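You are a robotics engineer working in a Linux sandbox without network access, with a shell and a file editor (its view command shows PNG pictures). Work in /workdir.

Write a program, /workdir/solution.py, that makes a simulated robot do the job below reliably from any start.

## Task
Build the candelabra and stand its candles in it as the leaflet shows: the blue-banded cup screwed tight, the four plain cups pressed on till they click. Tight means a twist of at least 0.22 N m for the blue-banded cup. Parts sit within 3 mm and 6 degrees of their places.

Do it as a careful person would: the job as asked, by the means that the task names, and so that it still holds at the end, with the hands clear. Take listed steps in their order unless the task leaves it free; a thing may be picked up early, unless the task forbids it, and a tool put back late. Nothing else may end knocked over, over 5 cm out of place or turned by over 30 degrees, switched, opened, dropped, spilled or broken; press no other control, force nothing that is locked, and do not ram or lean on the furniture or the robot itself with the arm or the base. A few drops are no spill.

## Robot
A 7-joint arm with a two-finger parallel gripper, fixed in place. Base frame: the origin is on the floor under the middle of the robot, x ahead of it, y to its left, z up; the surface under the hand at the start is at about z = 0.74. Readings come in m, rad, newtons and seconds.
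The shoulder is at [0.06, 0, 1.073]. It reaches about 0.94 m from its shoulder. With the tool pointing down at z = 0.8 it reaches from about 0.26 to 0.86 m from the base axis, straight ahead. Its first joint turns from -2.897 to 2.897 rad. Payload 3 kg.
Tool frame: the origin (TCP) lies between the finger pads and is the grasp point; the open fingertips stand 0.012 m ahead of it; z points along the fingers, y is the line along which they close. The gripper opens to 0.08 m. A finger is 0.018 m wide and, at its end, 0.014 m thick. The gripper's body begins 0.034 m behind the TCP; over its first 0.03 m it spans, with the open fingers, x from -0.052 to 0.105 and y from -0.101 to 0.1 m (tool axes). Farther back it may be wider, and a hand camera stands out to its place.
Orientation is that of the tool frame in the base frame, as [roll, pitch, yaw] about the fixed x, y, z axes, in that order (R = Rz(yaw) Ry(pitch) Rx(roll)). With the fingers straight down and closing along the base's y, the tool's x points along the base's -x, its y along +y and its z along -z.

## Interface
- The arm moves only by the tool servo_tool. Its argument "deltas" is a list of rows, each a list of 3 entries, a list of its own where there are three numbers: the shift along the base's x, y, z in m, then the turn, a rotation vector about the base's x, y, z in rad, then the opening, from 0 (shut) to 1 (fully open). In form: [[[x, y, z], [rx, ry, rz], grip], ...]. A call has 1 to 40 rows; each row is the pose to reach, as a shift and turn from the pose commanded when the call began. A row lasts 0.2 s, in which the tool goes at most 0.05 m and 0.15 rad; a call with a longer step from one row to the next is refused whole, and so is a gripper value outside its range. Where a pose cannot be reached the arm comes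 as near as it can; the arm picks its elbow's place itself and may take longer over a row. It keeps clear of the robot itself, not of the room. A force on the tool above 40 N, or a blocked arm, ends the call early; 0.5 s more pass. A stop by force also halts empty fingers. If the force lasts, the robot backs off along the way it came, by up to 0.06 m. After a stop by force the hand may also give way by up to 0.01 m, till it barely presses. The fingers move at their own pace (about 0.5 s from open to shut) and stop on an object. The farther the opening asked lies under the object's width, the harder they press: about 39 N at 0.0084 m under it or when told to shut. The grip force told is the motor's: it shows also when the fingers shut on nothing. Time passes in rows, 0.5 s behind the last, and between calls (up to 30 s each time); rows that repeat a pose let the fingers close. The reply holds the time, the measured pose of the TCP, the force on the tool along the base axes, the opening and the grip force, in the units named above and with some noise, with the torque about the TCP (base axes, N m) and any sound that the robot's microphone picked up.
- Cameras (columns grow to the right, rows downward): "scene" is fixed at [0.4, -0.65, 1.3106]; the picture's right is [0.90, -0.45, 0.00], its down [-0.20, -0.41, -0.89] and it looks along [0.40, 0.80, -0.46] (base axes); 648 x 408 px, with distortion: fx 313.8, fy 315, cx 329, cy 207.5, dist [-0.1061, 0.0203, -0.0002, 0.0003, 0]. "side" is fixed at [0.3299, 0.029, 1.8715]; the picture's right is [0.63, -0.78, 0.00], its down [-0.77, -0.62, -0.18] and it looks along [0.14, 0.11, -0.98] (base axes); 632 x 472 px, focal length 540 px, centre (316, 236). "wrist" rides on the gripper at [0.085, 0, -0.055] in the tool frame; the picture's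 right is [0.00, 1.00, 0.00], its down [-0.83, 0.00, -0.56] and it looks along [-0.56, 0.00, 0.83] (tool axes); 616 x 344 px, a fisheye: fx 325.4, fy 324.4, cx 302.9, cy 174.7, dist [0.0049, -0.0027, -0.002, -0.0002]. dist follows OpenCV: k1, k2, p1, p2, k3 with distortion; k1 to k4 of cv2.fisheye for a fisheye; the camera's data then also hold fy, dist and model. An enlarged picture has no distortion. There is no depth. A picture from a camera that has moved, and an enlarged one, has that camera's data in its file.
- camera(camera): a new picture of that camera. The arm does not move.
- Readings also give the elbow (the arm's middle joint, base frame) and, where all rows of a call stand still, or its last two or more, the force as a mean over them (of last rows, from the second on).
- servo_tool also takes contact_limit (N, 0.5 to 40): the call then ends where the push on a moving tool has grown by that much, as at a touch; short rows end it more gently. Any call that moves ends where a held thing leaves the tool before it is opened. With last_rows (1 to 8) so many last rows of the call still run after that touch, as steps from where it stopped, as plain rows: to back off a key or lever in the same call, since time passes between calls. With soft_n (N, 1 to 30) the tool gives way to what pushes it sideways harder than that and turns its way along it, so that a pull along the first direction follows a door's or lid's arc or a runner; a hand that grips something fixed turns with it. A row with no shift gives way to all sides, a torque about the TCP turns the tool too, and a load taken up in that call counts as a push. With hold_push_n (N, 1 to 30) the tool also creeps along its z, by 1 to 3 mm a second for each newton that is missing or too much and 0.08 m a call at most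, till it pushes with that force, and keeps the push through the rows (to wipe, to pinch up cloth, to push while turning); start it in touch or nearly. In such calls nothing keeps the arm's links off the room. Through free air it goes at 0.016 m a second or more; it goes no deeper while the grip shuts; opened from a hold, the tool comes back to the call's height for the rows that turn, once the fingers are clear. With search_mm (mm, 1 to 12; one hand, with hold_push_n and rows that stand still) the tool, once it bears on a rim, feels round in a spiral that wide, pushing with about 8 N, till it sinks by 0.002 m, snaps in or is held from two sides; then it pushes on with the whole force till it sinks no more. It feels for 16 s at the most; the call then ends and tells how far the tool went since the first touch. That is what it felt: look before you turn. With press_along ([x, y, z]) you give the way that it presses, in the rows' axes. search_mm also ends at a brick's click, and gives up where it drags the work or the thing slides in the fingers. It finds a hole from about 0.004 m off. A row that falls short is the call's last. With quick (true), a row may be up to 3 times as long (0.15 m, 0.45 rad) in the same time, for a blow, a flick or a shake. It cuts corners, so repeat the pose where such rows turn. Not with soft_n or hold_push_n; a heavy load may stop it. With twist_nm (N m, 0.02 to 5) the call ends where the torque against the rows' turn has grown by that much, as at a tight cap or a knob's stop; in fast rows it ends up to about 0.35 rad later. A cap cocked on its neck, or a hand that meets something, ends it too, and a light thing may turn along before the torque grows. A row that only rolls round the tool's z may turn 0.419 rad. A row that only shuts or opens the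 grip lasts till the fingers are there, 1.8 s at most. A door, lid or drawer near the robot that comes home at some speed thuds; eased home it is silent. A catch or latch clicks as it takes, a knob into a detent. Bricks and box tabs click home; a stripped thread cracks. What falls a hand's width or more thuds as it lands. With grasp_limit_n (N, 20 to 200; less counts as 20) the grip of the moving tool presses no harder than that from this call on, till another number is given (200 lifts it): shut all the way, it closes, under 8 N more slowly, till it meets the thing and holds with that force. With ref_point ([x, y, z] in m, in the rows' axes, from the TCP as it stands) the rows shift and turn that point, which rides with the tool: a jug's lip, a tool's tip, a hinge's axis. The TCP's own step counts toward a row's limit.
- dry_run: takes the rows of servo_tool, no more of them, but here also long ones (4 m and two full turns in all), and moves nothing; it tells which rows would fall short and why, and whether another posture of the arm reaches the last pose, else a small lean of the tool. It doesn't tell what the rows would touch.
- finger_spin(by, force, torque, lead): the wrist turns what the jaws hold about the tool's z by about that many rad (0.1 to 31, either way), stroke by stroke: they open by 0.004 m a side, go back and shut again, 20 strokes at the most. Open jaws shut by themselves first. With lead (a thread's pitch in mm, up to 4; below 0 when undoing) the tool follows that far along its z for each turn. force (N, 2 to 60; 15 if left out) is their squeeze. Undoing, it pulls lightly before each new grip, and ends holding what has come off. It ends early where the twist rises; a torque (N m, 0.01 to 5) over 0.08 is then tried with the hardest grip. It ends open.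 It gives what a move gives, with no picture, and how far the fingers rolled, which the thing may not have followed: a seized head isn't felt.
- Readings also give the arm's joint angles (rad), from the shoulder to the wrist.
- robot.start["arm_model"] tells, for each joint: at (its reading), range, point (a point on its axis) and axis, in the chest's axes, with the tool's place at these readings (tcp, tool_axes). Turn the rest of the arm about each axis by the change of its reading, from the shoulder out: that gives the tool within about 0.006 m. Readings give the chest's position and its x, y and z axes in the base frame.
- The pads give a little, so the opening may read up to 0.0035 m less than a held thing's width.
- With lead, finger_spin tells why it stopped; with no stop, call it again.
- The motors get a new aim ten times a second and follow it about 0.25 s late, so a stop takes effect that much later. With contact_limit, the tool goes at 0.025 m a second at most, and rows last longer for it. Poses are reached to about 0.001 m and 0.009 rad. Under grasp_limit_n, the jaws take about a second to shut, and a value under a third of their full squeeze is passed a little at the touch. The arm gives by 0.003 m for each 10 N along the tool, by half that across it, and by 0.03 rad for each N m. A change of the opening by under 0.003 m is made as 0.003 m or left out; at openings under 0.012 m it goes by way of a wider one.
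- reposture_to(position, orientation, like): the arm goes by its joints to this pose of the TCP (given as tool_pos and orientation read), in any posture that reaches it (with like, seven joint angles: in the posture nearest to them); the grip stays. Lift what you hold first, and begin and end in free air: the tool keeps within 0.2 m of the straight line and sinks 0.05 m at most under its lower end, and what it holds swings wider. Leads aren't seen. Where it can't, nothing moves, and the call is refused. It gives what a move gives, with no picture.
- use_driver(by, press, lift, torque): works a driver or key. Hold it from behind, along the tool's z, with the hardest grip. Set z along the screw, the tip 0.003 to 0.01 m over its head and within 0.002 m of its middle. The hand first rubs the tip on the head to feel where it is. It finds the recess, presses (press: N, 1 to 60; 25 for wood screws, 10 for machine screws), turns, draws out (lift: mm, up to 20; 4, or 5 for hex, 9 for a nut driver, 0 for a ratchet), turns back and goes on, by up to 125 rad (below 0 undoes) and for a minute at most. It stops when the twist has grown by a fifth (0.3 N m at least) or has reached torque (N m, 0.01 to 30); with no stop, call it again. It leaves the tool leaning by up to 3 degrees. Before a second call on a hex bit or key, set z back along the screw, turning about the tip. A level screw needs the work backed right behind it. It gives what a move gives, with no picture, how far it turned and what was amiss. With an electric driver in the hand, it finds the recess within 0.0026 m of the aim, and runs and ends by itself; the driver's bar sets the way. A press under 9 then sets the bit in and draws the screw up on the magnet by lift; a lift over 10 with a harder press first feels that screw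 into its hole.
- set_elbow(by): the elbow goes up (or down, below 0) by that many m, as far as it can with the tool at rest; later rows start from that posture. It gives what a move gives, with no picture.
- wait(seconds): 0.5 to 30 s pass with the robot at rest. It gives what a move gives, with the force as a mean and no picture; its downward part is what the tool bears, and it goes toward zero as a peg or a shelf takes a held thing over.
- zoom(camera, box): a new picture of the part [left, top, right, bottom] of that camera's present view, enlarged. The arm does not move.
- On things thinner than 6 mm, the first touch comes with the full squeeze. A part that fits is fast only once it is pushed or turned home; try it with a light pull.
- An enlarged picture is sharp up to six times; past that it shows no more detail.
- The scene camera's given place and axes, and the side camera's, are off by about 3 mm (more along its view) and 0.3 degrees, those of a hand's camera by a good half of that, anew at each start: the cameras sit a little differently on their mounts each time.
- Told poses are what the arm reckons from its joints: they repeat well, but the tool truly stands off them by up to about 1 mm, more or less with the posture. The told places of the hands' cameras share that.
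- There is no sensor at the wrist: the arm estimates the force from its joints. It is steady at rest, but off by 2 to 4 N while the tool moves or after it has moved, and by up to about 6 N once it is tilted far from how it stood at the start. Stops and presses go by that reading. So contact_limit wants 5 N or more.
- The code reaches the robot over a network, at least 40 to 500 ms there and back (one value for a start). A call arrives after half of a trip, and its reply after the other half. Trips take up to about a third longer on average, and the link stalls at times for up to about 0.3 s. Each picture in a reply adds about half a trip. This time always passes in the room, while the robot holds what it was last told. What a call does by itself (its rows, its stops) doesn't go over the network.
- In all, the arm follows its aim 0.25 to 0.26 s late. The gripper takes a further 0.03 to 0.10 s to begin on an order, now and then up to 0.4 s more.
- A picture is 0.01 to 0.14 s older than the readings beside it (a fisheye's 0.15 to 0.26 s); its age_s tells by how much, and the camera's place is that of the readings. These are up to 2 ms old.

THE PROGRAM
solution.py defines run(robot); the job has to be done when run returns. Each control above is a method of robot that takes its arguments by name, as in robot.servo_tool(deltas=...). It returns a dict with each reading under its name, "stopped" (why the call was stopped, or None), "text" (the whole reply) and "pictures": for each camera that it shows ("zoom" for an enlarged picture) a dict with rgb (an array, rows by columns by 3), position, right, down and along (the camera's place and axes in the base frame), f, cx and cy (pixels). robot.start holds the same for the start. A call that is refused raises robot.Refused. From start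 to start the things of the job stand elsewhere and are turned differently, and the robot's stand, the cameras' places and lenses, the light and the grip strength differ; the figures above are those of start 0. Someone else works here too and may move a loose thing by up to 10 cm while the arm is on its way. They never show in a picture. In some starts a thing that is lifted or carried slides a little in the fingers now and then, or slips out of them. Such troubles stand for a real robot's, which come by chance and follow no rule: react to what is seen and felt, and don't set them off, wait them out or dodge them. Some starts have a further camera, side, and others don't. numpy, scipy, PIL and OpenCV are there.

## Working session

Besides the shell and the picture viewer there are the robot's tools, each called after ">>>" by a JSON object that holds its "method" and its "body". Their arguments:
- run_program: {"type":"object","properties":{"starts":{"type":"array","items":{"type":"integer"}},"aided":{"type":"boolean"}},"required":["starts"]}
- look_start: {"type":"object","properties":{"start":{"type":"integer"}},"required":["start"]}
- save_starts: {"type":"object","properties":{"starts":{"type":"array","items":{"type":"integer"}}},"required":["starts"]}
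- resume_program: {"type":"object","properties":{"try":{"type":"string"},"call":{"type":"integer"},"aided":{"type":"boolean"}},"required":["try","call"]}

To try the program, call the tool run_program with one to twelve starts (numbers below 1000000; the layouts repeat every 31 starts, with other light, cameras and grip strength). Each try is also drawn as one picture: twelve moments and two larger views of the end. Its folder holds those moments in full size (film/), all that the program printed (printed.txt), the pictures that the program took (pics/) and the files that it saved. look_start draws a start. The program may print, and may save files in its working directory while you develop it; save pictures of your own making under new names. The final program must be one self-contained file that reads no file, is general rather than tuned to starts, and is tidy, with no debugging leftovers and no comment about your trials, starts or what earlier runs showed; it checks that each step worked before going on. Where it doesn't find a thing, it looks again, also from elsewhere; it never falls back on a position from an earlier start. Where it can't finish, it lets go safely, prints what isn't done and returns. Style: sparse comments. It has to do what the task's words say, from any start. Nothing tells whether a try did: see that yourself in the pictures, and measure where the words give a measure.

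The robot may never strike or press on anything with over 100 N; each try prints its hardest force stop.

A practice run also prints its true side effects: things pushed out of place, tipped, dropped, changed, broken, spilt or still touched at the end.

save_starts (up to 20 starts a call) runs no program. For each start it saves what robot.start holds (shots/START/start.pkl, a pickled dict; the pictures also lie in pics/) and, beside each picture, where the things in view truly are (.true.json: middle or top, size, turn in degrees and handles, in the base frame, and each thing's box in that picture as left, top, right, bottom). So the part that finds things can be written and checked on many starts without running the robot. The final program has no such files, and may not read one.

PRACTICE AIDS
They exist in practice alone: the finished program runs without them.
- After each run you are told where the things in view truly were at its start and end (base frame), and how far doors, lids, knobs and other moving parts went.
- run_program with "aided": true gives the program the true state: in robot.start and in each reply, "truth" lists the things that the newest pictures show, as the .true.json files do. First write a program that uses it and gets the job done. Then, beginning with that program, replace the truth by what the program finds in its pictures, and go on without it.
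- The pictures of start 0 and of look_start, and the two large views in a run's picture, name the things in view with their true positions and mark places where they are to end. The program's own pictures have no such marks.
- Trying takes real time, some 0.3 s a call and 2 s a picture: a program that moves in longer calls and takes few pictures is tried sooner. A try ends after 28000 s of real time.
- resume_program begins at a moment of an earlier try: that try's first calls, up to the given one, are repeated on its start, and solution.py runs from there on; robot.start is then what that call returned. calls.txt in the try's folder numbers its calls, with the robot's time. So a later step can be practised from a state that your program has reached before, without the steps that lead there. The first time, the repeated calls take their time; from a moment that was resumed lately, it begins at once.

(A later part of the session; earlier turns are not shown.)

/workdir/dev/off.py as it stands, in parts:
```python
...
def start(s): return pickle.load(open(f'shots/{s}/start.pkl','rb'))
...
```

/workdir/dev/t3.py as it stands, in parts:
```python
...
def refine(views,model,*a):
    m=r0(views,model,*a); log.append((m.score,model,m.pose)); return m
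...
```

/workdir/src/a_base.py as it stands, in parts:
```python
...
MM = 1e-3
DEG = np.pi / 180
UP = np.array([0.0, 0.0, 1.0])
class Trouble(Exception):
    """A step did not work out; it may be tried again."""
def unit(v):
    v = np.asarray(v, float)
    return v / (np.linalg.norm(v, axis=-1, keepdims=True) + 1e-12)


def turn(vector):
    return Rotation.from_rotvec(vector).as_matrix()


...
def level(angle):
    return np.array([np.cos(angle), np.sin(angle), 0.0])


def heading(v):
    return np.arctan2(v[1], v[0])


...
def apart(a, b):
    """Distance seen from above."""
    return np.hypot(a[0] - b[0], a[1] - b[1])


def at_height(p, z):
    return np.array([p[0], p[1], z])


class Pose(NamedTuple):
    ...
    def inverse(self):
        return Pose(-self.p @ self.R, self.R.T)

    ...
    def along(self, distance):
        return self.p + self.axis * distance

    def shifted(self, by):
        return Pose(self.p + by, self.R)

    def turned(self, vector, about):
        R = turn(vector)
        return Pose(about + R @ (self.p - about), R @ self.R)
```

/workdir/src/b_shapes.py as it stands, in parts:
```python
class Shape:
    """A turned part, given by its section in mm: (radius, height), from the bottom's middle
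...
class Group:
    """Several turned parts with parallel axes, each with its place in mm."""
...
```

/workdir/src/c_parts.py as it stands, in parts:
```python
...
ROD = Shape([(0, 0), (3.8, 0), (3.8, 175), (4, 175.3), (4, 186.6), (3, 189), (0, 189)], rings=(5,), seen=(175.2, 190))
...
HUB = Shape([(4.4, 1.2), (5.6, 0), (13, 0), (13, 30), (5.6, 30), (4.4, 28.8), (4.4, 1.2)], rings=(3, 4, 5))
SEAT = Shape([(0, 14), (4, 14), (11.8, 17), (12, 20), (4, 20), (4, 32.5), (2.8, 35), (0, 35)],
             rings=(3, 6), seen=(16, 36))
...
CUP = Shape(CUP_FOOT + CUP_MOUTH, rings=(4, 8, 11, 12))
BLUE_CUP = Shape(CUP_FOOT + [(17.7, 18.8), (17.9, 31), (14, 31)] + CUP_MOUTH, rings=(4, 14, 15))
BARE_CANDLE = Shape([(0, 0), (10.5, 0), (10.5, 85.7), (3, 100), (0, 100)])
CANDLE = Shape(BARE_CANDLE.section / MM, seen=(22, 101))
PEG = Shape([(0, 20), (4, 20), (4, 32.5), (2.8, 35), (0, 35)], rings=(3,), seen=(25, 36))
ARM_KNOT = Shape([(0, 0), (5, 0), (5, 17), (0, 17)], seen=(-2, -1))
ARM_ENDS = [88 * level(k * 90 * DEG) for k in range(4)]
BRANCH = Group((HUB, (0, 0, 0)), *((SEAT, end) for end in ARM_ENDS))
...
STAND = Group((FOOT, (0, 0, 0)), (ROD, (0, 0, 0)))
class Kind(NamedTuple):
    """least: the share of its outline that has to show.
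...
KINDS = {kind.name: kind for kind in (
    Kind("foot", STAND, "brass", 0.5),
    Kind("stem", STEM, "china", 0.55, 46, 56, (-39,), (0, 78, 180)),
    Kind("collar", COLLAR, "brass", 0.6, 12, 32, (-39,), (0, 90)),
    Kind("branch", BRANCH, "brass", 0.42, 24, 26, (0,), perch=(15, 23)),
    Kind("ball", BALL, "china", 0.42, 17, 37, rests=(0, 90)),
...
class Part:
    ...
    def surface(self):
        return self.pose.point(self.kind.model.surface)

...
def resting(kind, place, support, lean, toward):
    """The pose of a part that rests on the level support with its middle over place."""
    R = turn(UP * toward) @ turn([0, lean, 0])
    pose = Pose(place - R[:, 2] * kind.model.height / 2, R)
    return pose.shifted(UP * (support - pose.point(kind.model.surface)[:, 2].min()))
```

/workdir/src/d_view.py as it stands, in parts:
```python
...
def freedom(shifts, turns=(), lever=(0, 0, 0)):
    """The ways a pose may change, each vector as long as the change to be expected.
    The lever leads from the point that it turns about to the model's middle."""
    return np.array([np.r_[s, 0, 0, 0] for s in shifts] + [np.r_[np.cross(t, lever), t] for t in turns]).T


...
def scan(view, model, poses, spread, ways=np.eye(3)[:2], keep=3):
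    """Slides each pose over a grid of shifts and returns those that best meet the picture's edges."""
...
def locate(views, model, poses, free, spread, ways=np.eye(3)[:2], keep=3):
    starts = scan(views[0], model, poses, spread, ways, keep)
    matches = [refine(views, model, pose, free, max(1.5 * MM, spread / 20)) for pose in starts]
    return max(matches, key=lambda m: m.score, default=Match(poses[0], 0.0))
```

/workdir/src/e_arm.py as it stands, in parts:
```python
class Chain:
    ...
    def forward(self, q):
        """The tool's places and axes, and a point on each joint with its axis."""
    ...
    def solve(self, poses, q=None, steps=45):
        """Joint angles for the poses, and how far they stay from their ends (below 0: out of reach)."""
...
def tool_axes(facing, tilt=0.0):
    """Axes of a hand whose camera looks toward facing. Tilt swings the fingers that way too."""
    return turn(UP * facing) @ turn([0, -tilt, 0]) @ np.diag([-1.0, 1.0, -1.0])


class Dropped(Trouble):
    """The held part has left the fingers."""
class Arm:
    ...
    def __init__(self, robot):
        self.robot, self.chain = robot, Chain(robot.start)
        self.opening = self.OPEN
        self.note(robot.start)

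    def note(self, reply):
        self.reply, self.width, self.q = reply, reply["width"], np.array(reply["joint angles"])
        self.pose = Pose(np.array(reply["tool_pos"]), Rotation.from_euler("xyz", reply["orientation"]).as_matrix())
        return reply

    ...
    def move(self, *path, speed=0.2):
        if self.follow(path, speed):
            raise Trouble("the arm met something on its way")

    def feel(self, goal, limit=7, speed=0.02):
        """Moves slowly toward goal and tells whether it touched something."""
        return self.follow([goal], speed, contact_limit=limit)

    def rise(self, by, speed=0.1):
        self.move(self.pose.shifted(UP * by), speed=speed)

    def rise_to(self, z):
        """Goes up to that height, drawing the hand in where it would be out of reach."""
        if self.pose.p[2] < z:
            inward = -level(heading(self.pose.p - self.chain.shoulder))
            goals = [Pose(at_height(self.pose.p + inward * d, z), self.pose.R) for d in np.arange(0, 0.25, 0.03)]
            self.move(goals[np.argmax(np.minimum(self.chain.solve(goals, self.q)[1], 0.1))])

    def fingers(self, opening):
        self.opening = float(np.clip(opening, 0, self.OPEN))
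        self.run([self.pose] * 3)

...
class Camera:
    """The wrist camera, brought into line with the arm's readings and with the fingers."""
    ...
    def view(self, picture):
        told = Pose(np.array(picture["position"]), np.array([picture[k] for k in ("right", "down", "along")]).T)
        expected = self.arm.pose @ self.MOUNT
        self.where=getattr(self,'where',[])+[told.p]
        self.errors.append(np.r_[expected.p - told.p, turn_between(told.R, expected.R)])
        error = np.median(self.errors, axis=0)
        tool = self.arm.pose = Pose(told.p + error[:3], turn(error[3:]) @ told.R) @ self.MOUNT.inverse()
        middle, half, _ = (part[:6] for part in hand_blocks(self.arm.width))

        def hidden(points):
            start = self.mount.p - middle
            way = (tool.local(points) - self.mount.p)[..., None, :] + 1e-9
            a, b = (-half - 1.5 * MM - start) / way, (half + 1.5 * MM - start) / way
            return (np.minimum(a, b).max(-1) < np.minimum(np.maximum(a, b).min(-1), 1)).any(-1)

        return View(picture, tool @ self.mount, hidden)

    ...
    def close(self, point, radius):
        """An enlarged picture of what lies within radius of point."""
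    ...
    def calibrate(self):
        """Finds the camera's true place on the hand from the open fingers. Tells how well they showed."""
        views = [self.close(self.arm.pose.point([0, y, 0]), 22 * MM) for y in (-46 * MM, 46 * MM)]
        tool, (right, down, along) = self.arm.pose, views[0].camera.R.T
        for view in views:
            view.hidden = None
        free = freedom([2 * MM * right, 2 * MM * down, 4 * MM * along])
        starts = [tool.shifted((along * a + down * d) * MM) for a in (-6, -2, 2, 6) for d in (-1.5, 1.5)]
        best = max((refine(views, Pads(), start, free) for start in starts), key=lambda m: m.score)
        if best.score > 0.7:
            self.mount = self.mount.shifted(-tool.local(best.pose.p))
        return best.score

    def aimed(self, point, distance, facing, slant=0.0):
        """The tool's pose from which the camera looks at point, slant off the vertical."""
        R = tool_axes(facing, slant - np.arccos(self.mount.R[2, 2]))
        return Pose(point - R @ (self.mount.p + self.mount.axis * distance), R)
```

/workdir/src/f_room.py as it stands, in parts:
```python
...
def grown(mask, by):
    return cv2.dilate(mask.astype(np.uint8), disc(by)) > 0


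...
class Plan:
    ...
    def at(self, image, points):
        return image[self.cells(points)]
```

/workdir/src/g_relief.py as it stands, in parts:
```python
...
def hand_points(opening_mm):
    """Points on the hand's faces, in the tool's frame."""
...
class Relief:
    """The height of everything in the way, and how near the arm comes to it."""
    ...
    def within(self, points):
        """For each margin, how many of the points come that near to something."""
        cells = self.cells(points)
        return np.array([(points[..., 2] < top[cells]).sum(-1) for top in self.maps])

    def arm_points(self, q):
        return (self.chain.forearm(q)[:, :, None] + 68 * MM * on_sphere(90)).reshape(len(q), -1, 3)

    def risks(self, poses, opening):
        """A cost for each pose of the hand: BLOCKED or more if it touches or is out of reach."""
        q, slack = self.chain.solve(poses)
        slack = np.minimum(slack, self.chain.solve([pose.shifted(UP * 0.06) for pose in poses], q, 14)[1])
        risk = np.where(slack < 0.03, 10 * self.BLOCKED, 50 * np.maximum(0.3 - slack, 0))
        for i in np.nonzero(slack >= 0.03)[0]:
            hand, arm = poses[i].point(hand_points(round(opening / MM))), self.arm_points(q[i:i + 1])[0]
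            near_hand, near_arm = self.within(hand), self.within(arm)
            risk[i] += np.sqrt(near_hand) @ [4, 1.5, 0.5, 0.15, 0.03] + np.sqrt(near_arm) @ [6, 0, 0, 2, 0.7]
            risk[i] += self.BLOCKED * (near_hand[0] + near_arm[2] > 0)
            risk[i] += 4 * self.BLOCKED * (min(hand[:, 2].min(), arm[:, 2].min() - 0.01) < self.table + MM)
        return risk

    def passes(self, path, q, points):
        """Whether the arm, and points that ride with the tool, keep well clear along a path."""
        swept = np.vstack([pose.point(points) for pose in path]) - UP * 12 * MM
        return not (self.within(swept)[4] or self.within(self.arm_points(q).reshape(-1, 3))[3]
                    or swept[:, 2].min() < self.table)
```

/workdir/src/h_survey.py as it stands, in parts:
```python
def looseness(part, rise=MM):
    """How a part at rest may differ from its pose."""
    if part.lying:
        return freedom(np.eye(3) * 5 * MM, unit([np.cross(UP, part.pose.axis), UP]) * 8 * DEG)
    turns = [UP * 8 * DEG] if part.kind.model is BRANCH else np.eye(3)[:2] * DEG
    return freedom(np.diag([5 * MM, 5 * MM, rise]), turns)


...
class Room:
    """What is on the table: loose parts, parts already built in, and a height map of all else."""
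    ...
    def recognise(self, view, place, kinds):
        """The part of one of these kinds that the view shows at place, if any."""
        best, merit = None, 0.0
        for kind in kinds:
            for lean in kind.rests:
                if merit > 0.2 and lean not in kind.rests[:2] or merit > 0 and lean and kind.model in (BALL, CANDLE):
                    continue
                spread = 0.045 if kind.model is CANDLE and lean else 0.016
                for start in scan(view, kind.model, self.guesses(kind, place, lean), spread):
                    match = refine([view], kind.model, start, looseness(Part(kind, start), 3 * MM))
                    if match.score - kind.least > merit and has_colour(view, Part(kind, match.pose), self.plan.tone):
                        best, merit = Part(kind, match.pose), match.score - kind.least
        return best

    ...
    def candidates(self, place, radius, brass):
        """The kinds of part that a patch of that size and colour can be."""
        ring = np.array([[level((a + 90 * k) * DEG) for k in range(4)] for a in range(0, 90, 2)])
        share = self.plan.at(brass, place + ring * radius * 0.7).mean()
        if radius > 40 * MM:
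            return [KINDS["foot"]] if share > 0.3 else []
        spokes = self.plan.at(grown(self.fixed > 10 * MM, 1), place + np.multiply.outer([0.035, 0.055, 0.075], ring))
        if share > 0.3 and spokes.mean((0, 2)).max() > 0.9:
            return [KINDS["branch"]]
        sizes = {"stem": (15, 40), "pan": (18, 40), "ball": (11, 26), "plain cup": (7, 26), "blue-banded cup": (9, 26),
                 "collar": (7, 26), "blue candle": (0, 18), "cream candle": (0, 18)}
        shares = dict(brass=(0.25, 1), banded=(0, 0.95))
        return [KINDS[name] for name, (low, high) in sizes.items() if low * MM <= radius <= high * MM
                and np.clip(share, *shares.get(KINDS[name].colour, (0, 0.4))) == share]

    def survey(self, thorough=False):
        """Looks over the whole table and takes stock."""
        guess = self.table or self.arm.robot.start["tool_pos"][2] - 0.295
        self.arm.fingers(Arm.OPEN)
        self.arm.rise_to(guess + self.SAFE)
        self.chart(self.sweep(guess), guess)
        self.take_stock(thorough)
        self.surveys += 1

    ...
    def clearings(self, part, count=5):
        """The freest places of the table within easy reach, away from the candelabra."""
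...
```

```bash
cd /workdir && python - <<'E'
def sub(f,a,b):
    s=open(f).read(); assert a in s,(f,a); open(f,'w').write(s.replace(a,b,1))
def between(f,a,b,new):
    s=open(f).read(); i=s.index(a); j=s.index(b,i); open(f,'w').write(s[:i]+new+s[j:])
between('src/h_survey.py','        spokes = self.plan.at(','    def survey(','''        spokes = self.plan.at(grown(self.fixed > 10 * MM, 3), place + np.multiply.outer([0.035, 0.055, 0.075], ring))
        sizes = {"stem": (15, 40), "pan": (18, 40), "ball": (11, 26), "plain cup": (7, 26), "blue-banded cup": (9, 26),
                 "collar": (7, 26), "blue candle": (0, 18), "cream candle": (0, 18)}
        if spokes.mean((0, 2)).max() > 0.9:
            sizes = {"branch": (9, 40), **sizes}
        shares = dict(brass=(0.2, 1), banded=(0, 0.95))
        return [KINDS[name] for name, (low, high) in sizes.items() if low * MM <= radius <= high * MM
                and np.clip(share, *shares.get(KINDS[name].colour, (0, 0.4))) == share]

''')
sub('src/h_survey.py','spread = 0.045 if kind.model is CANDLE and lean else 0.016','spread = 0.045 if kind.model is CANDLE and lean else 0.018')
between('src/g_relief.py','    def risks(','XXXX' if 0 else '    def passes(','''    def risks(self, poses, opening, rise=0.06):
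        """A cost for each pose of the hand: BLOCKED or more if it touches something,
        and far more if it, or the pose that much higher, is out of reach."""
        q, slack = self.chain.solve(poses)
        slack = np.minimum(slack, self.chain.solve([pose.shifted(UP * rise) for pose in poses], q, 16)[1])
        risk = np.where(slack < 0.03, 10 * self.BLOCKED, 40 * np.maximum(0.3 - slack, 0))
        for i, arm in zip(np.nonzero(slack >= 0.03)[0], self.arm_points(q)[slack >= 0.03]):
            hand = poses[i].point(hand_points(round(opening / MM)))
            near_hand, near_arm = self.within(hand), self.within(arm)
            nearness = np.sqrt(near_hand) @ [4, 1.5, 0.5, 0.15, 0.03] + np.sqrt(near_arm) @ [6, 0, 0, 2, 0.7]
            touches = near_hand[0] + near_arm[2] > 0
            risk[i] += self.BLOCKED + nearness if touches else 30 * np.tanh(nearness / 30)
            risk[i] += 4 * self.BLOCKED * (min(hand[:, 2].min(), arm[:, 2].min() - 0.01) < self.table + 1.8 * MM)
        return risk

''')
s=open('src/g_relief.py').read(); s=s[:s.index('    def passes(')]+'''    def crowding(self, path, q, points):
        """How much of the arm, and of points that ride with the tool, comes near to something along a path."""
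        swept = np.vstack([pose.point(points) for pose in path]) - UP * 10 * MM
        near_hand, near_arm = self.within(swept), self.within(self.arm_points(q).reshape(-1, 3))
        return near_hand @ [100, 0, 30, 5, 1] + near_arm @ [300, 0, 0, 30, 0] + 100 * (swept[:, 2] < self.table).sum()
'''
open('src/g_relief.py','w').write(s)
between('src/e_arm.py','    def rise_to(','    def fingers(','''    def lifted(self, pose, q, z):
        """Poses with joint angles on the way up to height z: straight up, then drawn in where the reach ends."""
        inward = -level(heading(pose.p - self.chain.shoulder))
        heights = np.linspace(max(z, pose.p[2]), pose.p[2], 8)
        way = []
        for goals in ([Pose(at_height(pose.p, h), pose.R) for h in heights],
                      [Pose(at_height(pose.p + inward * d, heights[0]), pose.R) for d in np.arange(0, 0.25, 0.03)]):
            angles, slack = self.chain.solve(goals, q, 25)
            best = np.argmax(np.minimum(slack, 0.08))
            way.append((goals[best], angles[best]) if slack[best] > 0 else (pose, q))
        return way

    def rise_to(self, z):
        if self.pose.p[2] < z:
            self.move(*(pose for pose, _ in self.lifted(self.pose, self.q, z)))

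    def route(self, goal, z):
        """The way to above goal at about height z, even in the joints: poses and joint angles."""
        down = self.lifted(goal, self.chain.solve([goal])[0][0], z)
        stations = self.lifted(self.pose, self.q, z) + down[::-1]
        q = [np.linspace(qa, qb, int(max(np.linalg.norm(b.p - a.p) / 0.025, np.abs(qb - qa).max() / 0.08)) + 2)
             for (a, qa), (b, qb) in zip(stations, stations[1:])]
        q = np.vstack(q)
        return list(map(Pose, *self.chain.forward(q)[:2])), q

''')
sub('src/e_arm.py','''        self.opening = self.OPEN
        self.note(robot.start)''','''        self.opening, self.clicks = self.OPEN, 0
        self.note(robot.start)''')
sub('src/e_arm.py','''        self.pose = Pose(np.array(reply["tool_pos"])''','''        self.clicks += "click" in reply["text"]
        self.pose = Pose(np.array(reply["tool_pos"])''')
E
cat > src/i_hand.py <<'E'


class Grip(NamedTuple):
    """The hand's pose round a part, and the part's pose in the tool's frame once the fingers have shut."""
    pose: Pose
    hold: Pose
    cost: float


def grips(part, tilts):
    kind, point = part.kind, part.pose.along(part.kind.grip * MM)
    if part.lying:
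        ways = [(heading(-part.pose.axis) + side * np.pi, tilt, skew) for tilt in tilts
                for side in ((0,) if tilt else (0, 1)) for skew in ((0,) if tilt else (0, 15, -15, 30, -30))]
    elif kind.model is BRANCH:
        ways = [(heading(part.pose.R[:, 0]) + a * DEG, 0, 0) for a in range(45, 360, 90)]
    else:
        ways = [(a * DEG, tilt, 0) for tilt in tilts for a in range(0, 360, 15)]
    found = []
    for facing, tilt, skew in ways:
        R = tool_axes(facing, tilt * DEG)
        for higher in (0, 3, 6):
            pose = Pose(point + UP * higher * MM - R[:, 2] * Hand.PAD, R)
            cost = 1.5 * higher + abs(skew) / 3 + abs(tilt - tilts[0]) / 3
            found.append(Grip(pose.turned(UP * skew * DEG, point), pose.inverse() @ part.pose, cost))
    return found


def spun(pose, step=15):
    return [pose.turned(UP * a * DEG, pose.p) for a in range(0, 360, step)]


def jaws(kind):
    return (50 if kind.model is BRANCH else kind.span + 10) * MM


class Hand:
    """Looks at parts, takes them, carries them and puts them down."""
    PAD = 3 * MM
    HOVER = 55 * MM
    TURNING = (30, 20, 10)

    def __init__(self, arm, camera, room):
        self.arm, self.camera, self.room = arm, camera, room
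        self.part = self.hold = None
        self.failed = []

    def travel(self, goal):
        """Goes up, across at the lowest height that is clear, and down to goal."""
        relief, points, routes = self.room.relief(), hand_points(round(self.arm.width / MM))[::3], []
        if self.part:
            points = np.vstack([points, self.hold.point(self.part.kind.model.surface[::7])])
        base = max(self.arm.pose.p[2], goal.p[2])
        for z in np.arange(base, max(base + 0.01, self.room.table + 0.5), 0.04):
            path, q = self.arm.route(goal, z)
            routes.append((relief.crowding(path, q, points), path))
            if not routes[-1][0]:
                break
        self.arm.move(*min(routes, key=lambda route: route[0])[1], goal)

    def risks(self, relief, poses, opening, rise=HOVER):
        """Costs of poses, with those set back that went wrong before or lie far from the present one."""
        risk = relief.risks(poses, opening, rise)
        for i, pose in enumerate(poses):
            risk[i] += 0.6 * np.arccos(np.clip((np.trace(pose.R.T @ self.arm.pose.R) - 1) / 2, -1, 1))
            risk[i] += 9 * sum(np.linalg.norm(pose.p - bad.p) < 12 * MM and np.trace(pose.R.T @ bad.R) > 2.85
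                               for bad in self.failed)
        return risk

    def sight(self, part, spread=10 * MM, free=None, turns=(0,)):
        """Finds a part anew near where it is thought to be."""
        model = part.kind.model
        view = self.camera.close(part.centre, np.hypot(model.radius, model.height / 2) + spread)
        poses = [part.pose.turned(UP * a * DEG, part.centre) for a in turns]
        match = locate([view], model, poses, looseness(part) if free is None else free, spread)
        return match.pose if match.score > part.kind.least else None

    def face(self, part, distance, slant, other_than=()):
        """Brings the camera to where it has a free view of a part."""
        relief, point = self.room.relief(), part.centre
        poses = [self.camera.aimed(point, distance + farther, a * DEG, (slant - less) * DEG)
                 for farther, less in ((0, 0), (0.05, 14), (0.15, 14)) for a in range(0, 360, 20)]
        risk = self.risks(relief, poses, self.arm.width, 0) + np.repeat([0, 6, 12], 18)
        for i, pose in enumerate(poses):
            ray = unit(pose.point(self.camera.mount.p) - point)
            risk[i] += 15 * relief.within(point + np.outer(np.arange(0.06, 0.2, 0.004), ray))[2].any()
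            risk[i] += 12 * any(pose.R[:, 1] @ seen.R[:, 1] > 0.5 for seen in other_than)
        if risk.min() > 5 * Relief.BLOCKED:
            raise Trouble(f"the {part.kind.name} cannot be looked at")
        self.travel(poses[risk.argmin()])
        return poses[risk.argmin()]

    def best_grip(self, part, tilts, outlook=None, relief=None):
        """The grip that costs least, together with the outlook of what it is taken for."""
        options = grips(part, tilts)
        risk = self.risks(relief or self.room.relief(part), [grip.pose for grip in options], jaws(part.kind))
        risk += [grip.cost for grip in options] * (risk < Relief.BLOCKED) * 0.0 if False else 0
        best, ahead = Grip(None, None, np.inf), {}
        for i in np.argsort(risk + [grip.cost for grip in options]):
            cost, key = risk[i] + options[i].cost, tuple(np.round(options[i].hold.axis, 1))
            if risk[i] < Relief.BLOCKED and cost < best.cost:
                if key not in ahead:
                    ahead[key] = outlook(options[i].hold) if outlook else 0
                if cost + ahead[key] < best.cost:
                    best = options[i]._replace(cost=cost + ahead[key])
        return best

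    def take(self, part, tilts, outlook):
        """Picks a part up, after a last look from just above it."""
        arm, kind = self.arm, part.kind
        for looks in range(4):
            grip = self.best_grip(part, tilts, outlook)
            if grip.pose is None:
                raise Trouble(f"the {kind.name} cannot be gripped")
            above = grip.pose.shifted(UP * self.HOVER)
            if looks and np.linalg.norm(above.p - arm.pose.p) < 15 * MM and np.trace(above.R.T @ arm.pose.R) > 2.85:
                break
            self.failed.append(grip.pose)
            self.travel(above)
            self.failed.pop()
            pose = self.sight(part, 12 * MM, turns=(0, -7, 7) if part.lying or kind.model is BRANCH else (0,))
            if pose is None:
                self.room.loose.remove(part)
                raise Trouble(f"the {kind.name} is no longer where it was")
            part.pose = pose
        else:
            raise Trouble(f"no grip on the {kind.name} could be settled on")
        self.failed.append(grip.pose)
        arm.opening = jaws(kind)
        arm.move(above, above)
        if arm.feel(grip.pose, 8, 0.025):
            arm.rise(self.HOVER)
            raise Trouble(f"the fingers met something beside the {kind.name}")
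        arm.fingers(0)
        if not -7 < arm.width / MM - kind.span < 3:
            arm.fingers(jaws(kind))
            arm.rise(self.HOVER)
            raise Trouble(f"the fingers missed the {kind.name}")
        self.room.loose.remove(part)
        self.part, self.hold = part, grip.hold
        arm.rise(self.HOVER, 0.06)
        self.failed.pop()

    def review(self):
        """Sees how the held part sits in the fingers."""
        arm, kind = self.arm, self.part.kind
        model = BARE_CANDLE if kind.model is CANDLE else kind.model
        if arm.width < kind.span * MM / 2:
            raise Dropped(f"the {kind.name} slipped out of the fingers")
        size = np.hypot(model.radius, model.height / 2)
        view = self.camera.close(arm.pose.point(self.hold.along(model.height / 2)), min(size, 0.06) + 8 * MM)
        pose, pads, (x, y, z) = arm.pose @ self.hold, arm.pose.along(self.PAD), arm.pose.R.T
        free = freedom([x * MM, y * MM / 2, z * 2 * MM], [x * DEG, y * 4 * DEG, z * 2 * DEG],
                       pose.along(model.height / 2) - pads)
        starts = [pose.turned(y * a * DEG, pads) for a in (0, -3, 3, -6, 6, -10, 10, -15, 15, -22, 22)]
        matches = [refine([view], model, start, free) for start in [pose] + scan(view, model, starts, 8 * MM, [z, y / 8])]
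        match = max(matches[1:], key=lambda m: m.score, default=matches[0])
        match = match if match.score > matches[0].score + 0.03 else matches[0]
        if match.score < 0.8 * kind.least:
            raise Trouble(f"the {kind.name} does not show in the fingers as it should")
        self.hold = arm.pose.inverse() @ match.pose

    def aligned(self, hand, goal):
        """The pose next to hand that puts the held part's bottom and axis onto goal's."""
        part = hand @ self.hold
        swing = Rotation.align_vectors([goal.axis], [part.axis])[0].as_rotvec()
        return hand.turned(swing, part.p).shifted(goal.p - part.p)

    def release(self, rise=HOVER):
        """Opens the fingers and leaves the part where it is."""
        part, part.pose = self.part, self.arm.pose @ self.hold
        self.part = None
        self.arm.fingers(jaws(part.kind))
        self.arm.rise(rise)
        return part

    def best_rest(self, part, hold, lean, tilts, extra=()):
        """Where to put a part down with that lean, so that it can be taken with these tilts of the hand."""
        relief, opening, best = self.room.relief(part, extra=extra), jaws(part.kind), (np.inf, None, None)
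        for rank, place in enumerate(self.room.clearings(part)):
            if 1.5 * rank > best[0]:
                break
            rests = [resting(part.kind, place, self.room.table, lean * DEG, a * DEG) for a in range(0, 360, 20)]
            if 25 < lean < 155:
                later = relief.risks([grips(Part(part.kind, rest), tilts)[1].pose for rest in rests], opening)
                roll = np.arctan2(*hold.R[2, 1::-1] * [1, -1])
                rests = [rest @ Pose(np.zeros(3), turn(UP * (roll + np.pi))) for rest in rests]
            else:
                later = np.full(len(rests), self.best_grip(Part(part.kind, rests[0]), tilts, None, relief).cost)
            for drop in (0, 3, 6, 12, 21):
                poses = [rest.shifted(UP * drop * MM) @ hold.inverse() for rest in rests]
                risk = self.risks(relief, poses, opening)
                cost = np.where((risk < Relief.BLOCKED) & (later < Relief.BLOCKED), risk + later, np.inf)
                cost += 1.5 * rank + 2 * drop
                if cost.min() < best[0]:
                    best = cost.min(), poses[cost.argmin()], rests[cost.argmin()].shifted(UP * drop * MM)
                if best[0] < 2 * drop + 20:
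                    break
        return best

    def put_down(self, lean, tilts, extra=()):
        _, pose, rest = self.best_rest(self.part, self.hold, lean, tilts, extra)
        if pose is None:
            raise Trouble(f"there is no free place for the {self.part.kind.name}")
        self.travel(pose.shifted(UP * self.HOVER))
        self.review()
        pose = self.aligned(pose, rest)
        lowest = pose.point(hand_points(round(jaws(self.part.kind) / MM)))[:, 2].min()
        pose = pose.shifted(UP * max(-0.5 * MM, self.room.table + 1.5 * MM - lowest))
        self.arm.move(pose.shifted(UP * 10 * MM), speed=0.08)
        self.arm.feel(pose, 7, 0.01)
        part = self.release()
        part.pose = resting(part.kind, part.centre, self.room.table, lean * DEG, heading(part.pose.axis))
        self.room.loose.append(part)
E
sed -i '/if False else 0/d' src/i_hand.py
```

```text
(no output)
```

```bash
cd /workdir && python - <<'E'
def sub(f,a,b):
    s=open(f).read(); assert a in s,(f,a); open(f,'w').write(s.replace(a,b,1))
def between(f,a,b,new):
    s=open(f).read(); i=s.index(a); j=s.index(b,i); open(f,'w').write(s[:i]+new+s[j:])
between('src/c_parts.py','ARM_KNOT =','STAND =','''ARM_KNOT = Shape([(0, 0), (5, 0), (5, 32), (0, 32)])
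ARM_ENDS = [88 * level(k * 90 * DEG) for k in range(4)]
BRANCH = Group((HUB, (0, 0, 0)), *((SEAT, end) for end in ARM_ENDS))
BRANCH.surface = np.vstack([BRANCH.surface] + [ARM_KNOT.surface[::3] + (end * share - 15 * UP) * MM
                                               for end in ARM_ENDS for share in np.arange(0.15, 0.9, 0.06)])
''')
f='src/i_hand.py'
between(f,'def spun(','def jaws(','''def squared(hold):
    """The same hold of a round part, rolled so that its x axis is on the side the fingers point to."""
    x = unit(np.cross([0, 1, 0], hold.axis))
    x *= np.copysign(1, x[2])
    return Pose(hold.p, np.c_[x, np.cross(hold.axis, x), hold.axis])


def remembered(outlook):
    """Works an outlook out only once for holds that are much alike."""
    known = {}

    def recall(hold):
        key = tuple(np.round(hold.axis, 1))
        if key not in known:
            known[key] = outlook(hold)
        return known[key]

    return recall


''')
between(f,'        best, ahead = Grip(','    def take(','''        best = Grip(None, None, np.inf)
        for i in np.argsort(risk + [grip.cost for grip in options]):
            cost = risk[i] + options[i].cost
            if risk[i] < Relief.BLOCKED and cost < best.cost:
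                cost += outlook(options[i].hold) if outlook else 0
                best = min(best, options[i]._replace(cost=cost), key=lambda grip: grip.cost)
        return best

''')
sub(f,'''    def take(self, part, tilts, outlook):
        """Picks a part up, after a last look from just above it."""''','''    def grasp(self, part, tilts, outlook=None):
        """Shuts the fingers on a part, after a last look from just above it."""''')
sub(f,'''        arm.rise(self.HOVER, 0.06)
        self.failed.pop()
''','''        self.failed.pop()

    def take(self, part, tilts, outlook):
        self.grasp(part, tilts, outlook)
        self.arm.rise(self.HOVER, 0.06)
''')
sub(f,'''                roll = np.arctan2(*hold.R[2, 1::-1] * [1, -1])
                rests = [rest @ Pose(np.zeros(3), turn(UP * (roll + np.pi))) for rest in rests]
''','')
sub(f,'@ hold.inverse() for rest in rests]','@ squared(hold).inverse() for rest in rests]')
E
cat > src/j_job.py <<'E'


class Slot(NamedTuple):
    """A place in the candelabra, on the rod or on an arm. Heights are over the table, in mm:
    of the seated part, of the pin that it goes onto or into, and the lowest that the rod leaves the hand."""
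    name: str
    height: float
    arm: int = None
    pin: Shape = ROD
    pin_height: float = 0
    lowest: float = 0

    @property
    def kind(self):
        return KINDS[self.name]

    @property
    def depth(self):
        """From where the part meets the pin down to its seat."""
        return self.pin.height + (self.pin_height - self.height) * MM

    def __str__(self):
        return f"{self.name} " + ("in the middle" if self.arm is None else f"on arm {self.arm + 1}")


LEAFLET = [Slot("stem", 28, lowest=101), Slot("collar", 98), Slot("branch", 112, lowest=158), Slot("ball", 142),
           Slot("pan", 174), Slot("blue-banded cup", 178.2),
           *(Slot("pan", 132, arm, SEAT, 112) for arm in range(4)),
           *(Slot("plain cup", 136.3, arm, PEG, 112) for arm in range(4)),
           *(Slot("blue candle", 154.3, arm, CUP, 136.3) for arm in range(4)),
           Slot("cream candle", 196.2, None, BLUE_CUP, 178.2)]
ANY_TILT = (0, 12, -12, 22, -22, -39)


class Job:
    def __init__(self, robot):
        self.arm = Arm(robot)
        self.camera = Camera(self.arm)
        self.room = Room(self.arm, self.camera)
        self.hand = Hand(self.arm, self.camera, self.room)
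        self.foot, self.placed, self.done = None, {}, []

    def build(self):
        self.persist(self.get_ready)
        self.persist(self.make_room)
        for slot in LEAFLET:
            self.persist(self.fit, slot)
            self.done.append(slot)

    def persist(self, step, *arguments):
        for attempt in range(7):
            try:
                if attempt:
                    self.recover(attempt)
                return step(*arguments, attempt)
            except (Trouble, self.arm.robot.Refused) as why:
                print(f"{step.__name__} {' '.join(map(str, arguments))}: {why}")
        raise Trouble("too many attempts")

    def recover(self, attempt):
        self.let_go()
        if self.foot:
            self.room.survey(thorough=attempt > 1)

    def let_go(self):
        """Puts down whatever is still held."""
        part = self.hand.part
        if part and self.arm.note(self.arm.robot.wait(seconds=0.5))["width"] > part.kind.span * MM / 2:
            lean = min(part.kind.rests, key=lambda a: abs(a * DEG - (self.arm.pose @ self.hand.hold).lean))
            self.hand.put_down(lean, ANY_TILT, look=False)
        self.hand.part = None

    def get_ready(self, attempt):
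        """Checks the camera, surveys the table and measures the foot."""
        arm, room = self.arm, self.room
        arm.fingers(Arm.OPEN)
        arm.rise_to(arm.robot.start["tool_pos"][2] + 0.12)
        if not self.camera.calibrate() and attempt < 2:
            arm.move(arm.pose.turned(UP * 0.6, arm.pose.p))
            raise Trouble("the fingers did not show clearly")
        room.survey(thorough=attempt > 0)
        foot = next((part for part in room.loose if part.kind.model is STAND), None)
        if not foot:
            raise Trouble("the foot was not found")
        seen, views = [], []
        for _ in range(2):
            seen.append(self.hand.face(foot, 0.3, 35, seen))
            views.append(self.camera.close(foot.centre, 0.11))
        match = locate(views, STAND, [foot.pose], freedom(np.eye(3) * 5 * MM), 10 * MM)
        if match.score < foot.kind.least:
            raise Trouble("the foot is no longer where it was")
        room.loose.remove(foot)
        for part in room.loose:
            part.pose = part.pose.shifted(UP * (match.pose.p[2] - room.table))
        self.foot, foot.pose, room.table, room.built = foot, match.pose, match.pose.p[2], [foot]

    def make_room(self, attempt):
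        """Moves the parts away that the arms will overhang."""
        room, hand = self.room, self.hand
        rings = np.array([level(a * DEG) * r for a in range(360) for r in np.arange(0, 0.118, 0.002)])
        crown = [at_height(self.foot.centre, room.table + 0.175) + rings]
        for part in [p for p in room.loose if p.kind.name not in ("stem", "collar", "branch")]:
            if apart(part.centre, self.foot.centre) < 0.22:
                if hand.best_grip(part, ANY_TILT, None, room.relief(part, extra=crown)).cost > 30:
                    self.shift(part, ANY_TILT, self.same_lean(part), ANY_TILT, crown)

    @staticmethod
    def same_lean(part):
        return part.kind.rests[1] if part.lying else 0 if part.upright else 180

    def shift(self, part, tilts, lean, later, extra=()):
        """Takes a part to a clearing and leaves it there with that lean. Tells whether there was a way."""
        outlook = remembered(lambda hold: self.hand.best_rest(part, hold, lean, later, extra)[0])
        if self.hand.best_grip(part, tilts, outlook).pose is None:
            return False
        self.hand.take(part, tilts, outlook)
        self.hand.put_down(lean, later, extra)
        return True

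    def bring_on(self, part):
        """One move toward having a part upright and free to take. Tells whether there was one."""
        if part.upright:
            return self.shift(part, ANY_TILT, 0, part.kind.tilts)
        if not part.lying:
            return self.shift(part, Hand.TURNING, 90, Hand.TURNING)
        return (self.shift(part, Hand.TURNING, 0, part.kind.tilts)
                or self.shift(part, ANY_TILT, self.same_lean(part), Hand.TURNING))

    def unblock(self, part):
        """Moves a neighbour that keeps the fingers from a part."""
        for other in sorted(self.room.loose, key=lambda p: apart(p.centre, part.centre))[1:4]:
            if self.hand.best_grip(part, ANY_TILT, None, self.room.relief(part, other)).pose is not None:
                if self.shift(other, ANY_TILT, self.same_lean(other), ANY_TILT):
                    return True
        return False

    def fetch(self, slot):
        kind, hand = slot.kind, self.hand
        for _ in range(6):
            parts = [part for part in self.room.loose if part.kind is kind]
            if not parts:
                raise Trouble(f"no {kind.name} was found")
            outlook = remembered(lambda hold: self.placing(slot, hold)[0])
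            costs = [hand.best_grip(part, kind.tilts, outlook).cost if part.upright else np.inf for part in parts]
            if min(costs) < np.inf:
                return hand.take(parts[np.argmin(costs)], kind.tilts, outlook)
            parts.sort(key=lambda part: hand.best_grip(part, Hand.TURNING).cost)
            if not any(map(self.bring_on, parts)) and not any(map(self.unblock, parts)):
                break
        raise Trouble(f"the {kind.name} cannot be gripped")

    def seat(self, slot):
        place = self.foot.pose.p if slot.arm is None else self.placed[LEAFLET[2]].pose.point(ARM_ENDS[slot.arm] * MM)
        return Pose(at_height(place, self.room.table + slot.height * MM))

    def placing(self, slot, hold):
        """The cost and the hand's pose of the best way to bring a part so held to its seat."""
        seat = self.seat(slot)
        outward = heading(seat.p - self.arm.chain.shoulder)
        turns = range(45, 360, 90) if slot.name == "branch" else range(0, 360, 15)
        poses = [seat.turned(UP * (outward + a * DEG), seat.p) @ hold.inverse() for a in turns]
        short = max(0, self.room.table + slot.lowest * MM - poses[0].p[2])
        relief = self.room.relief(*([self.foot] if slot.arm is None else []))
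        risk = self.hand.risks(relief, [pose.shifted(UP * short) for pose in poses], jaws(slot.kind),
                               slot.depth + 0.045 - short)
        return risk.min() if risk.min() < Relief.BLOCKED else np.inf, poses[risk.argmin()]

    def find_seat(self, slot, pose):
        """Looks at the held part and at the pin from above it. Gives the seat as seen."""
        hand, seat = self.hand, self.seat(slot)
        pin = Part(Kind("pin", slot.pin, "", 0.4), seat.shifted(UP * (slot.pin_height - slot.height) * MM))
        tip, held = pin.pose.along(slot.pin.height), hand.hold.point(slot.kind.model.surface[::5])
        for aside in np.arange(0, 0.07, 0.015):
            above = pose.shifted(UP * (slot.depth + 0.04) + level(heading(-pose.R[:, 0])) * aside)
            eye = above.point(self.camera.mount.p)
            if np.linalg.norm(np.cross(above.point(held) - eye, unit(tip - eye)), axis=1).min() > 15 * MM:
                break
        hand.travel(above)
        hand.review()
        view = self.camera.close(tip - UP * 8 * MM, 20 * MM + slot.pin.radius)
        match = locate([view], slot.pin, [pin.pose], freedom(np.diag([2, 2, 0.3]) * MM), 4 * MM)
        if match.score < pin.kind.least:
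            raise Trouble(f"the place for the {slot.name} is not where it was")
        return Pose(at_height(match.pose.p, seat.p[2]))

    def above_seat(self, slot):
        return self.arm.pose.point(self.hand.hold.p)[2] - self.seat(slot).p[2]

    def lower(self, slot):
        """Lets the held part down its pin. Tells whether it got as far as it should."""
        arm = self.arm
        end = max(-1.5 * MM, self.above_seat(slot) + self.room.table + slot.lowest * MM - arm.pose.p[2])
        for height, speed in ((slot.depth - 6 * MM, 0.008), (end + 6 * MM, 0.022), (end, 0.008)):
            way = self.above_seat(slot) - max(height, end)
            if way > MM and arm.feel(arm.pose.shifted(-UP * way), 7, speed):
                break
        return self.above_seat(slot) < end + {"blue-banded cup": 12.5, "plain cup": 8.5}.get(slot.name, 5) * MM

    def insert(self, slot):
        arm, hand = self.arm, self.hand
        for ahead, aside in ((0, 0), (0, 0), (1.4, 0), (-1.4, 0), (0, 1.4), (0, -1.4)):
            cost, pose = self.placing(slot, hand.hold)
            if cost == np.inf:
                raise Trouble(f"the hand cannot get to the {slot}")
            nudge = (level(heading(-pose.R[:, 0])) * ahead + pose.R[:, 1] * aside) * MM
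            seat = self.find_seat(slot, pose)
            pose = hand.aligned(pose, seat.shifted(nudge))
            arm.move(pose.shifted(UP * (slot.depth + 0.025)), pose.shifted(UP * (slot.depth + 6 * MM)), speed=0.06)
            if self.lower(slot):
                return
            arm.rise(slot.depth + 0.03 - self.above_seat(slot), 0.04)
        raise Trouble(f"the {slot.name} does not go on")

    def screw(self):
        """Turns the held cup down until it has twice in a row taken the full twist."""
        arm, tight = self.arm, 0
        for _ in range(7):
            reply = arm.note(arm.robot.finger_spin(by=25, force=20, torque=0.34, lead=1.25))
            tight = tight + 1 if "rose to the torque" in reply["text"] else 0
            if tight == 2:
                return
        raise Trouble("the cup does not come tight")

    def press(self, slot, clicks):
        """Pushes the held cup down until it clicks."""
        for force in (15, 22, 30):
            if self.arm.clicks == clicks:
                self.arm.run([self.arm.pose] * 12, hold_push_n=force, press_along=(-UP).tolist())
        if self.arm.clicks == clicks:
            raise Trouble("the cup does not click")

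    def inspect(self, slot, part):
        """Looks at a part on its pin, if need be from several sides. Tells whether it is there."""
        seen, branch = [], part.kind.model is BRANCH
        free = freedom(np.diag([1, 1, 3]) * MM, [(2 * DEG, 0, 0), (0, 2 * DEG, 0), UP * branch * 8 * DEG])
        for _ in range(3):
            seen.append(self.hand.face(part, 0.27 if branch else 0.19, 45, seen))
            pose = self.hand.sight(part, 8 * MM, free, range(-45, 45, 3) if branch else (0,), (UP, None))
            if pose is not None and apart(pose.p, self.seat(slot).p) < 4 * MM:
                part.pose = pose
                return True
        return False

    def seated(self, slot, part):
        return abs(part.pose.p[2] - self.seat(slot).p[2]) < 2.5 * MM and part.pose.lean < 5 * DEG

    def fit(self, slot, attempt):
        """Brings one part into its place, makes it fast there, and checks it."""
        room, hand, clicks = self.room, self.hand, self.arm.clicks
        self.fetch(slot)
        self.insert(slot)
        if slot.name == "blue-banded cup":
            self.screw()
        elif slot.name == "plain cup":
            self.press(slot, clicks)
        part = hand.release()
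        part.pose = Pose(self.seat(slot).p, turn(UP * heading(part.pose.R[:, 0])))
        room.built.append(part)
        self.placed[slot] = part
        if not (self.inspect(slot, part) and self.seated(slot, part)):
            raise Trouble("it does not sit right")
        if slot.name == "blue-banded cup":
            self.inspect(LEAFLET[2], self.placed[LEAFLET[2]])


def run(robot):
    job = Job(robot)
    job.build()
E
python - <<'E'
def sub(f,a,b):
    s=open(f).read(); assert a in s,(f,a); open(f,'w').write(s.replace(a,b,1))
f='/workdir/src/i_hand.py'
sub(f,'''    def sight(self, part, spread=10 * MM, free=None, turns=(0,)):
        """Finds a part anew near where it is thought to be."""
''','''    def sight(self, part, spread, free, turns=(0,), on_pin=False):
        """Finds a part anew near where it is thought to be: beside it or, on a pin, above it."""
''')
sub(f,'''        match = locate([view], model, poses, looseness(part) if free is None else free, spread)
''','''        ways = [UP, view.camera.R[:, 0] / 2] if on_pin else np.eye(3)[:2]
        match = locate([view], model, poses, free, spread, ways)
''')
sub(f,'''self.sight(part, 12 * MM, turns=(0, -7, 7) if part.lying or kind.model is BRANCH else (0,))''','''self.sight(part, 12 * MM, looseness(part), (0, -7, 7) if part.lying or kind.model is BRANCH else (0,))''')
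sub(f,'def put_down(self, lean, tilts, extra=()):','def put_down(self, lean, tilts, extra=(), look=True):')
sub(f,'''        self.review()
        pose = self.aligned(pose, rest)''','''        if look:
            self.review()
        pose = self.aligned(pose, rest)''')
sub('/workdir/src/j_job.py',', (UP, None))',', True)')
sub('/workdir/src/e_arm.py','''Tells how well they showed."""''','''Tells whether they showed well."""''')
sub('/workdir/src/e_arm.py','''        return best.score
''','''        return best.score > 0.7
''')
sub('/workdir/src/e_arm.py','''        self.where=getattr(self,'where',[])+[told.p]
''','')
E
```

```text
(no output)
```

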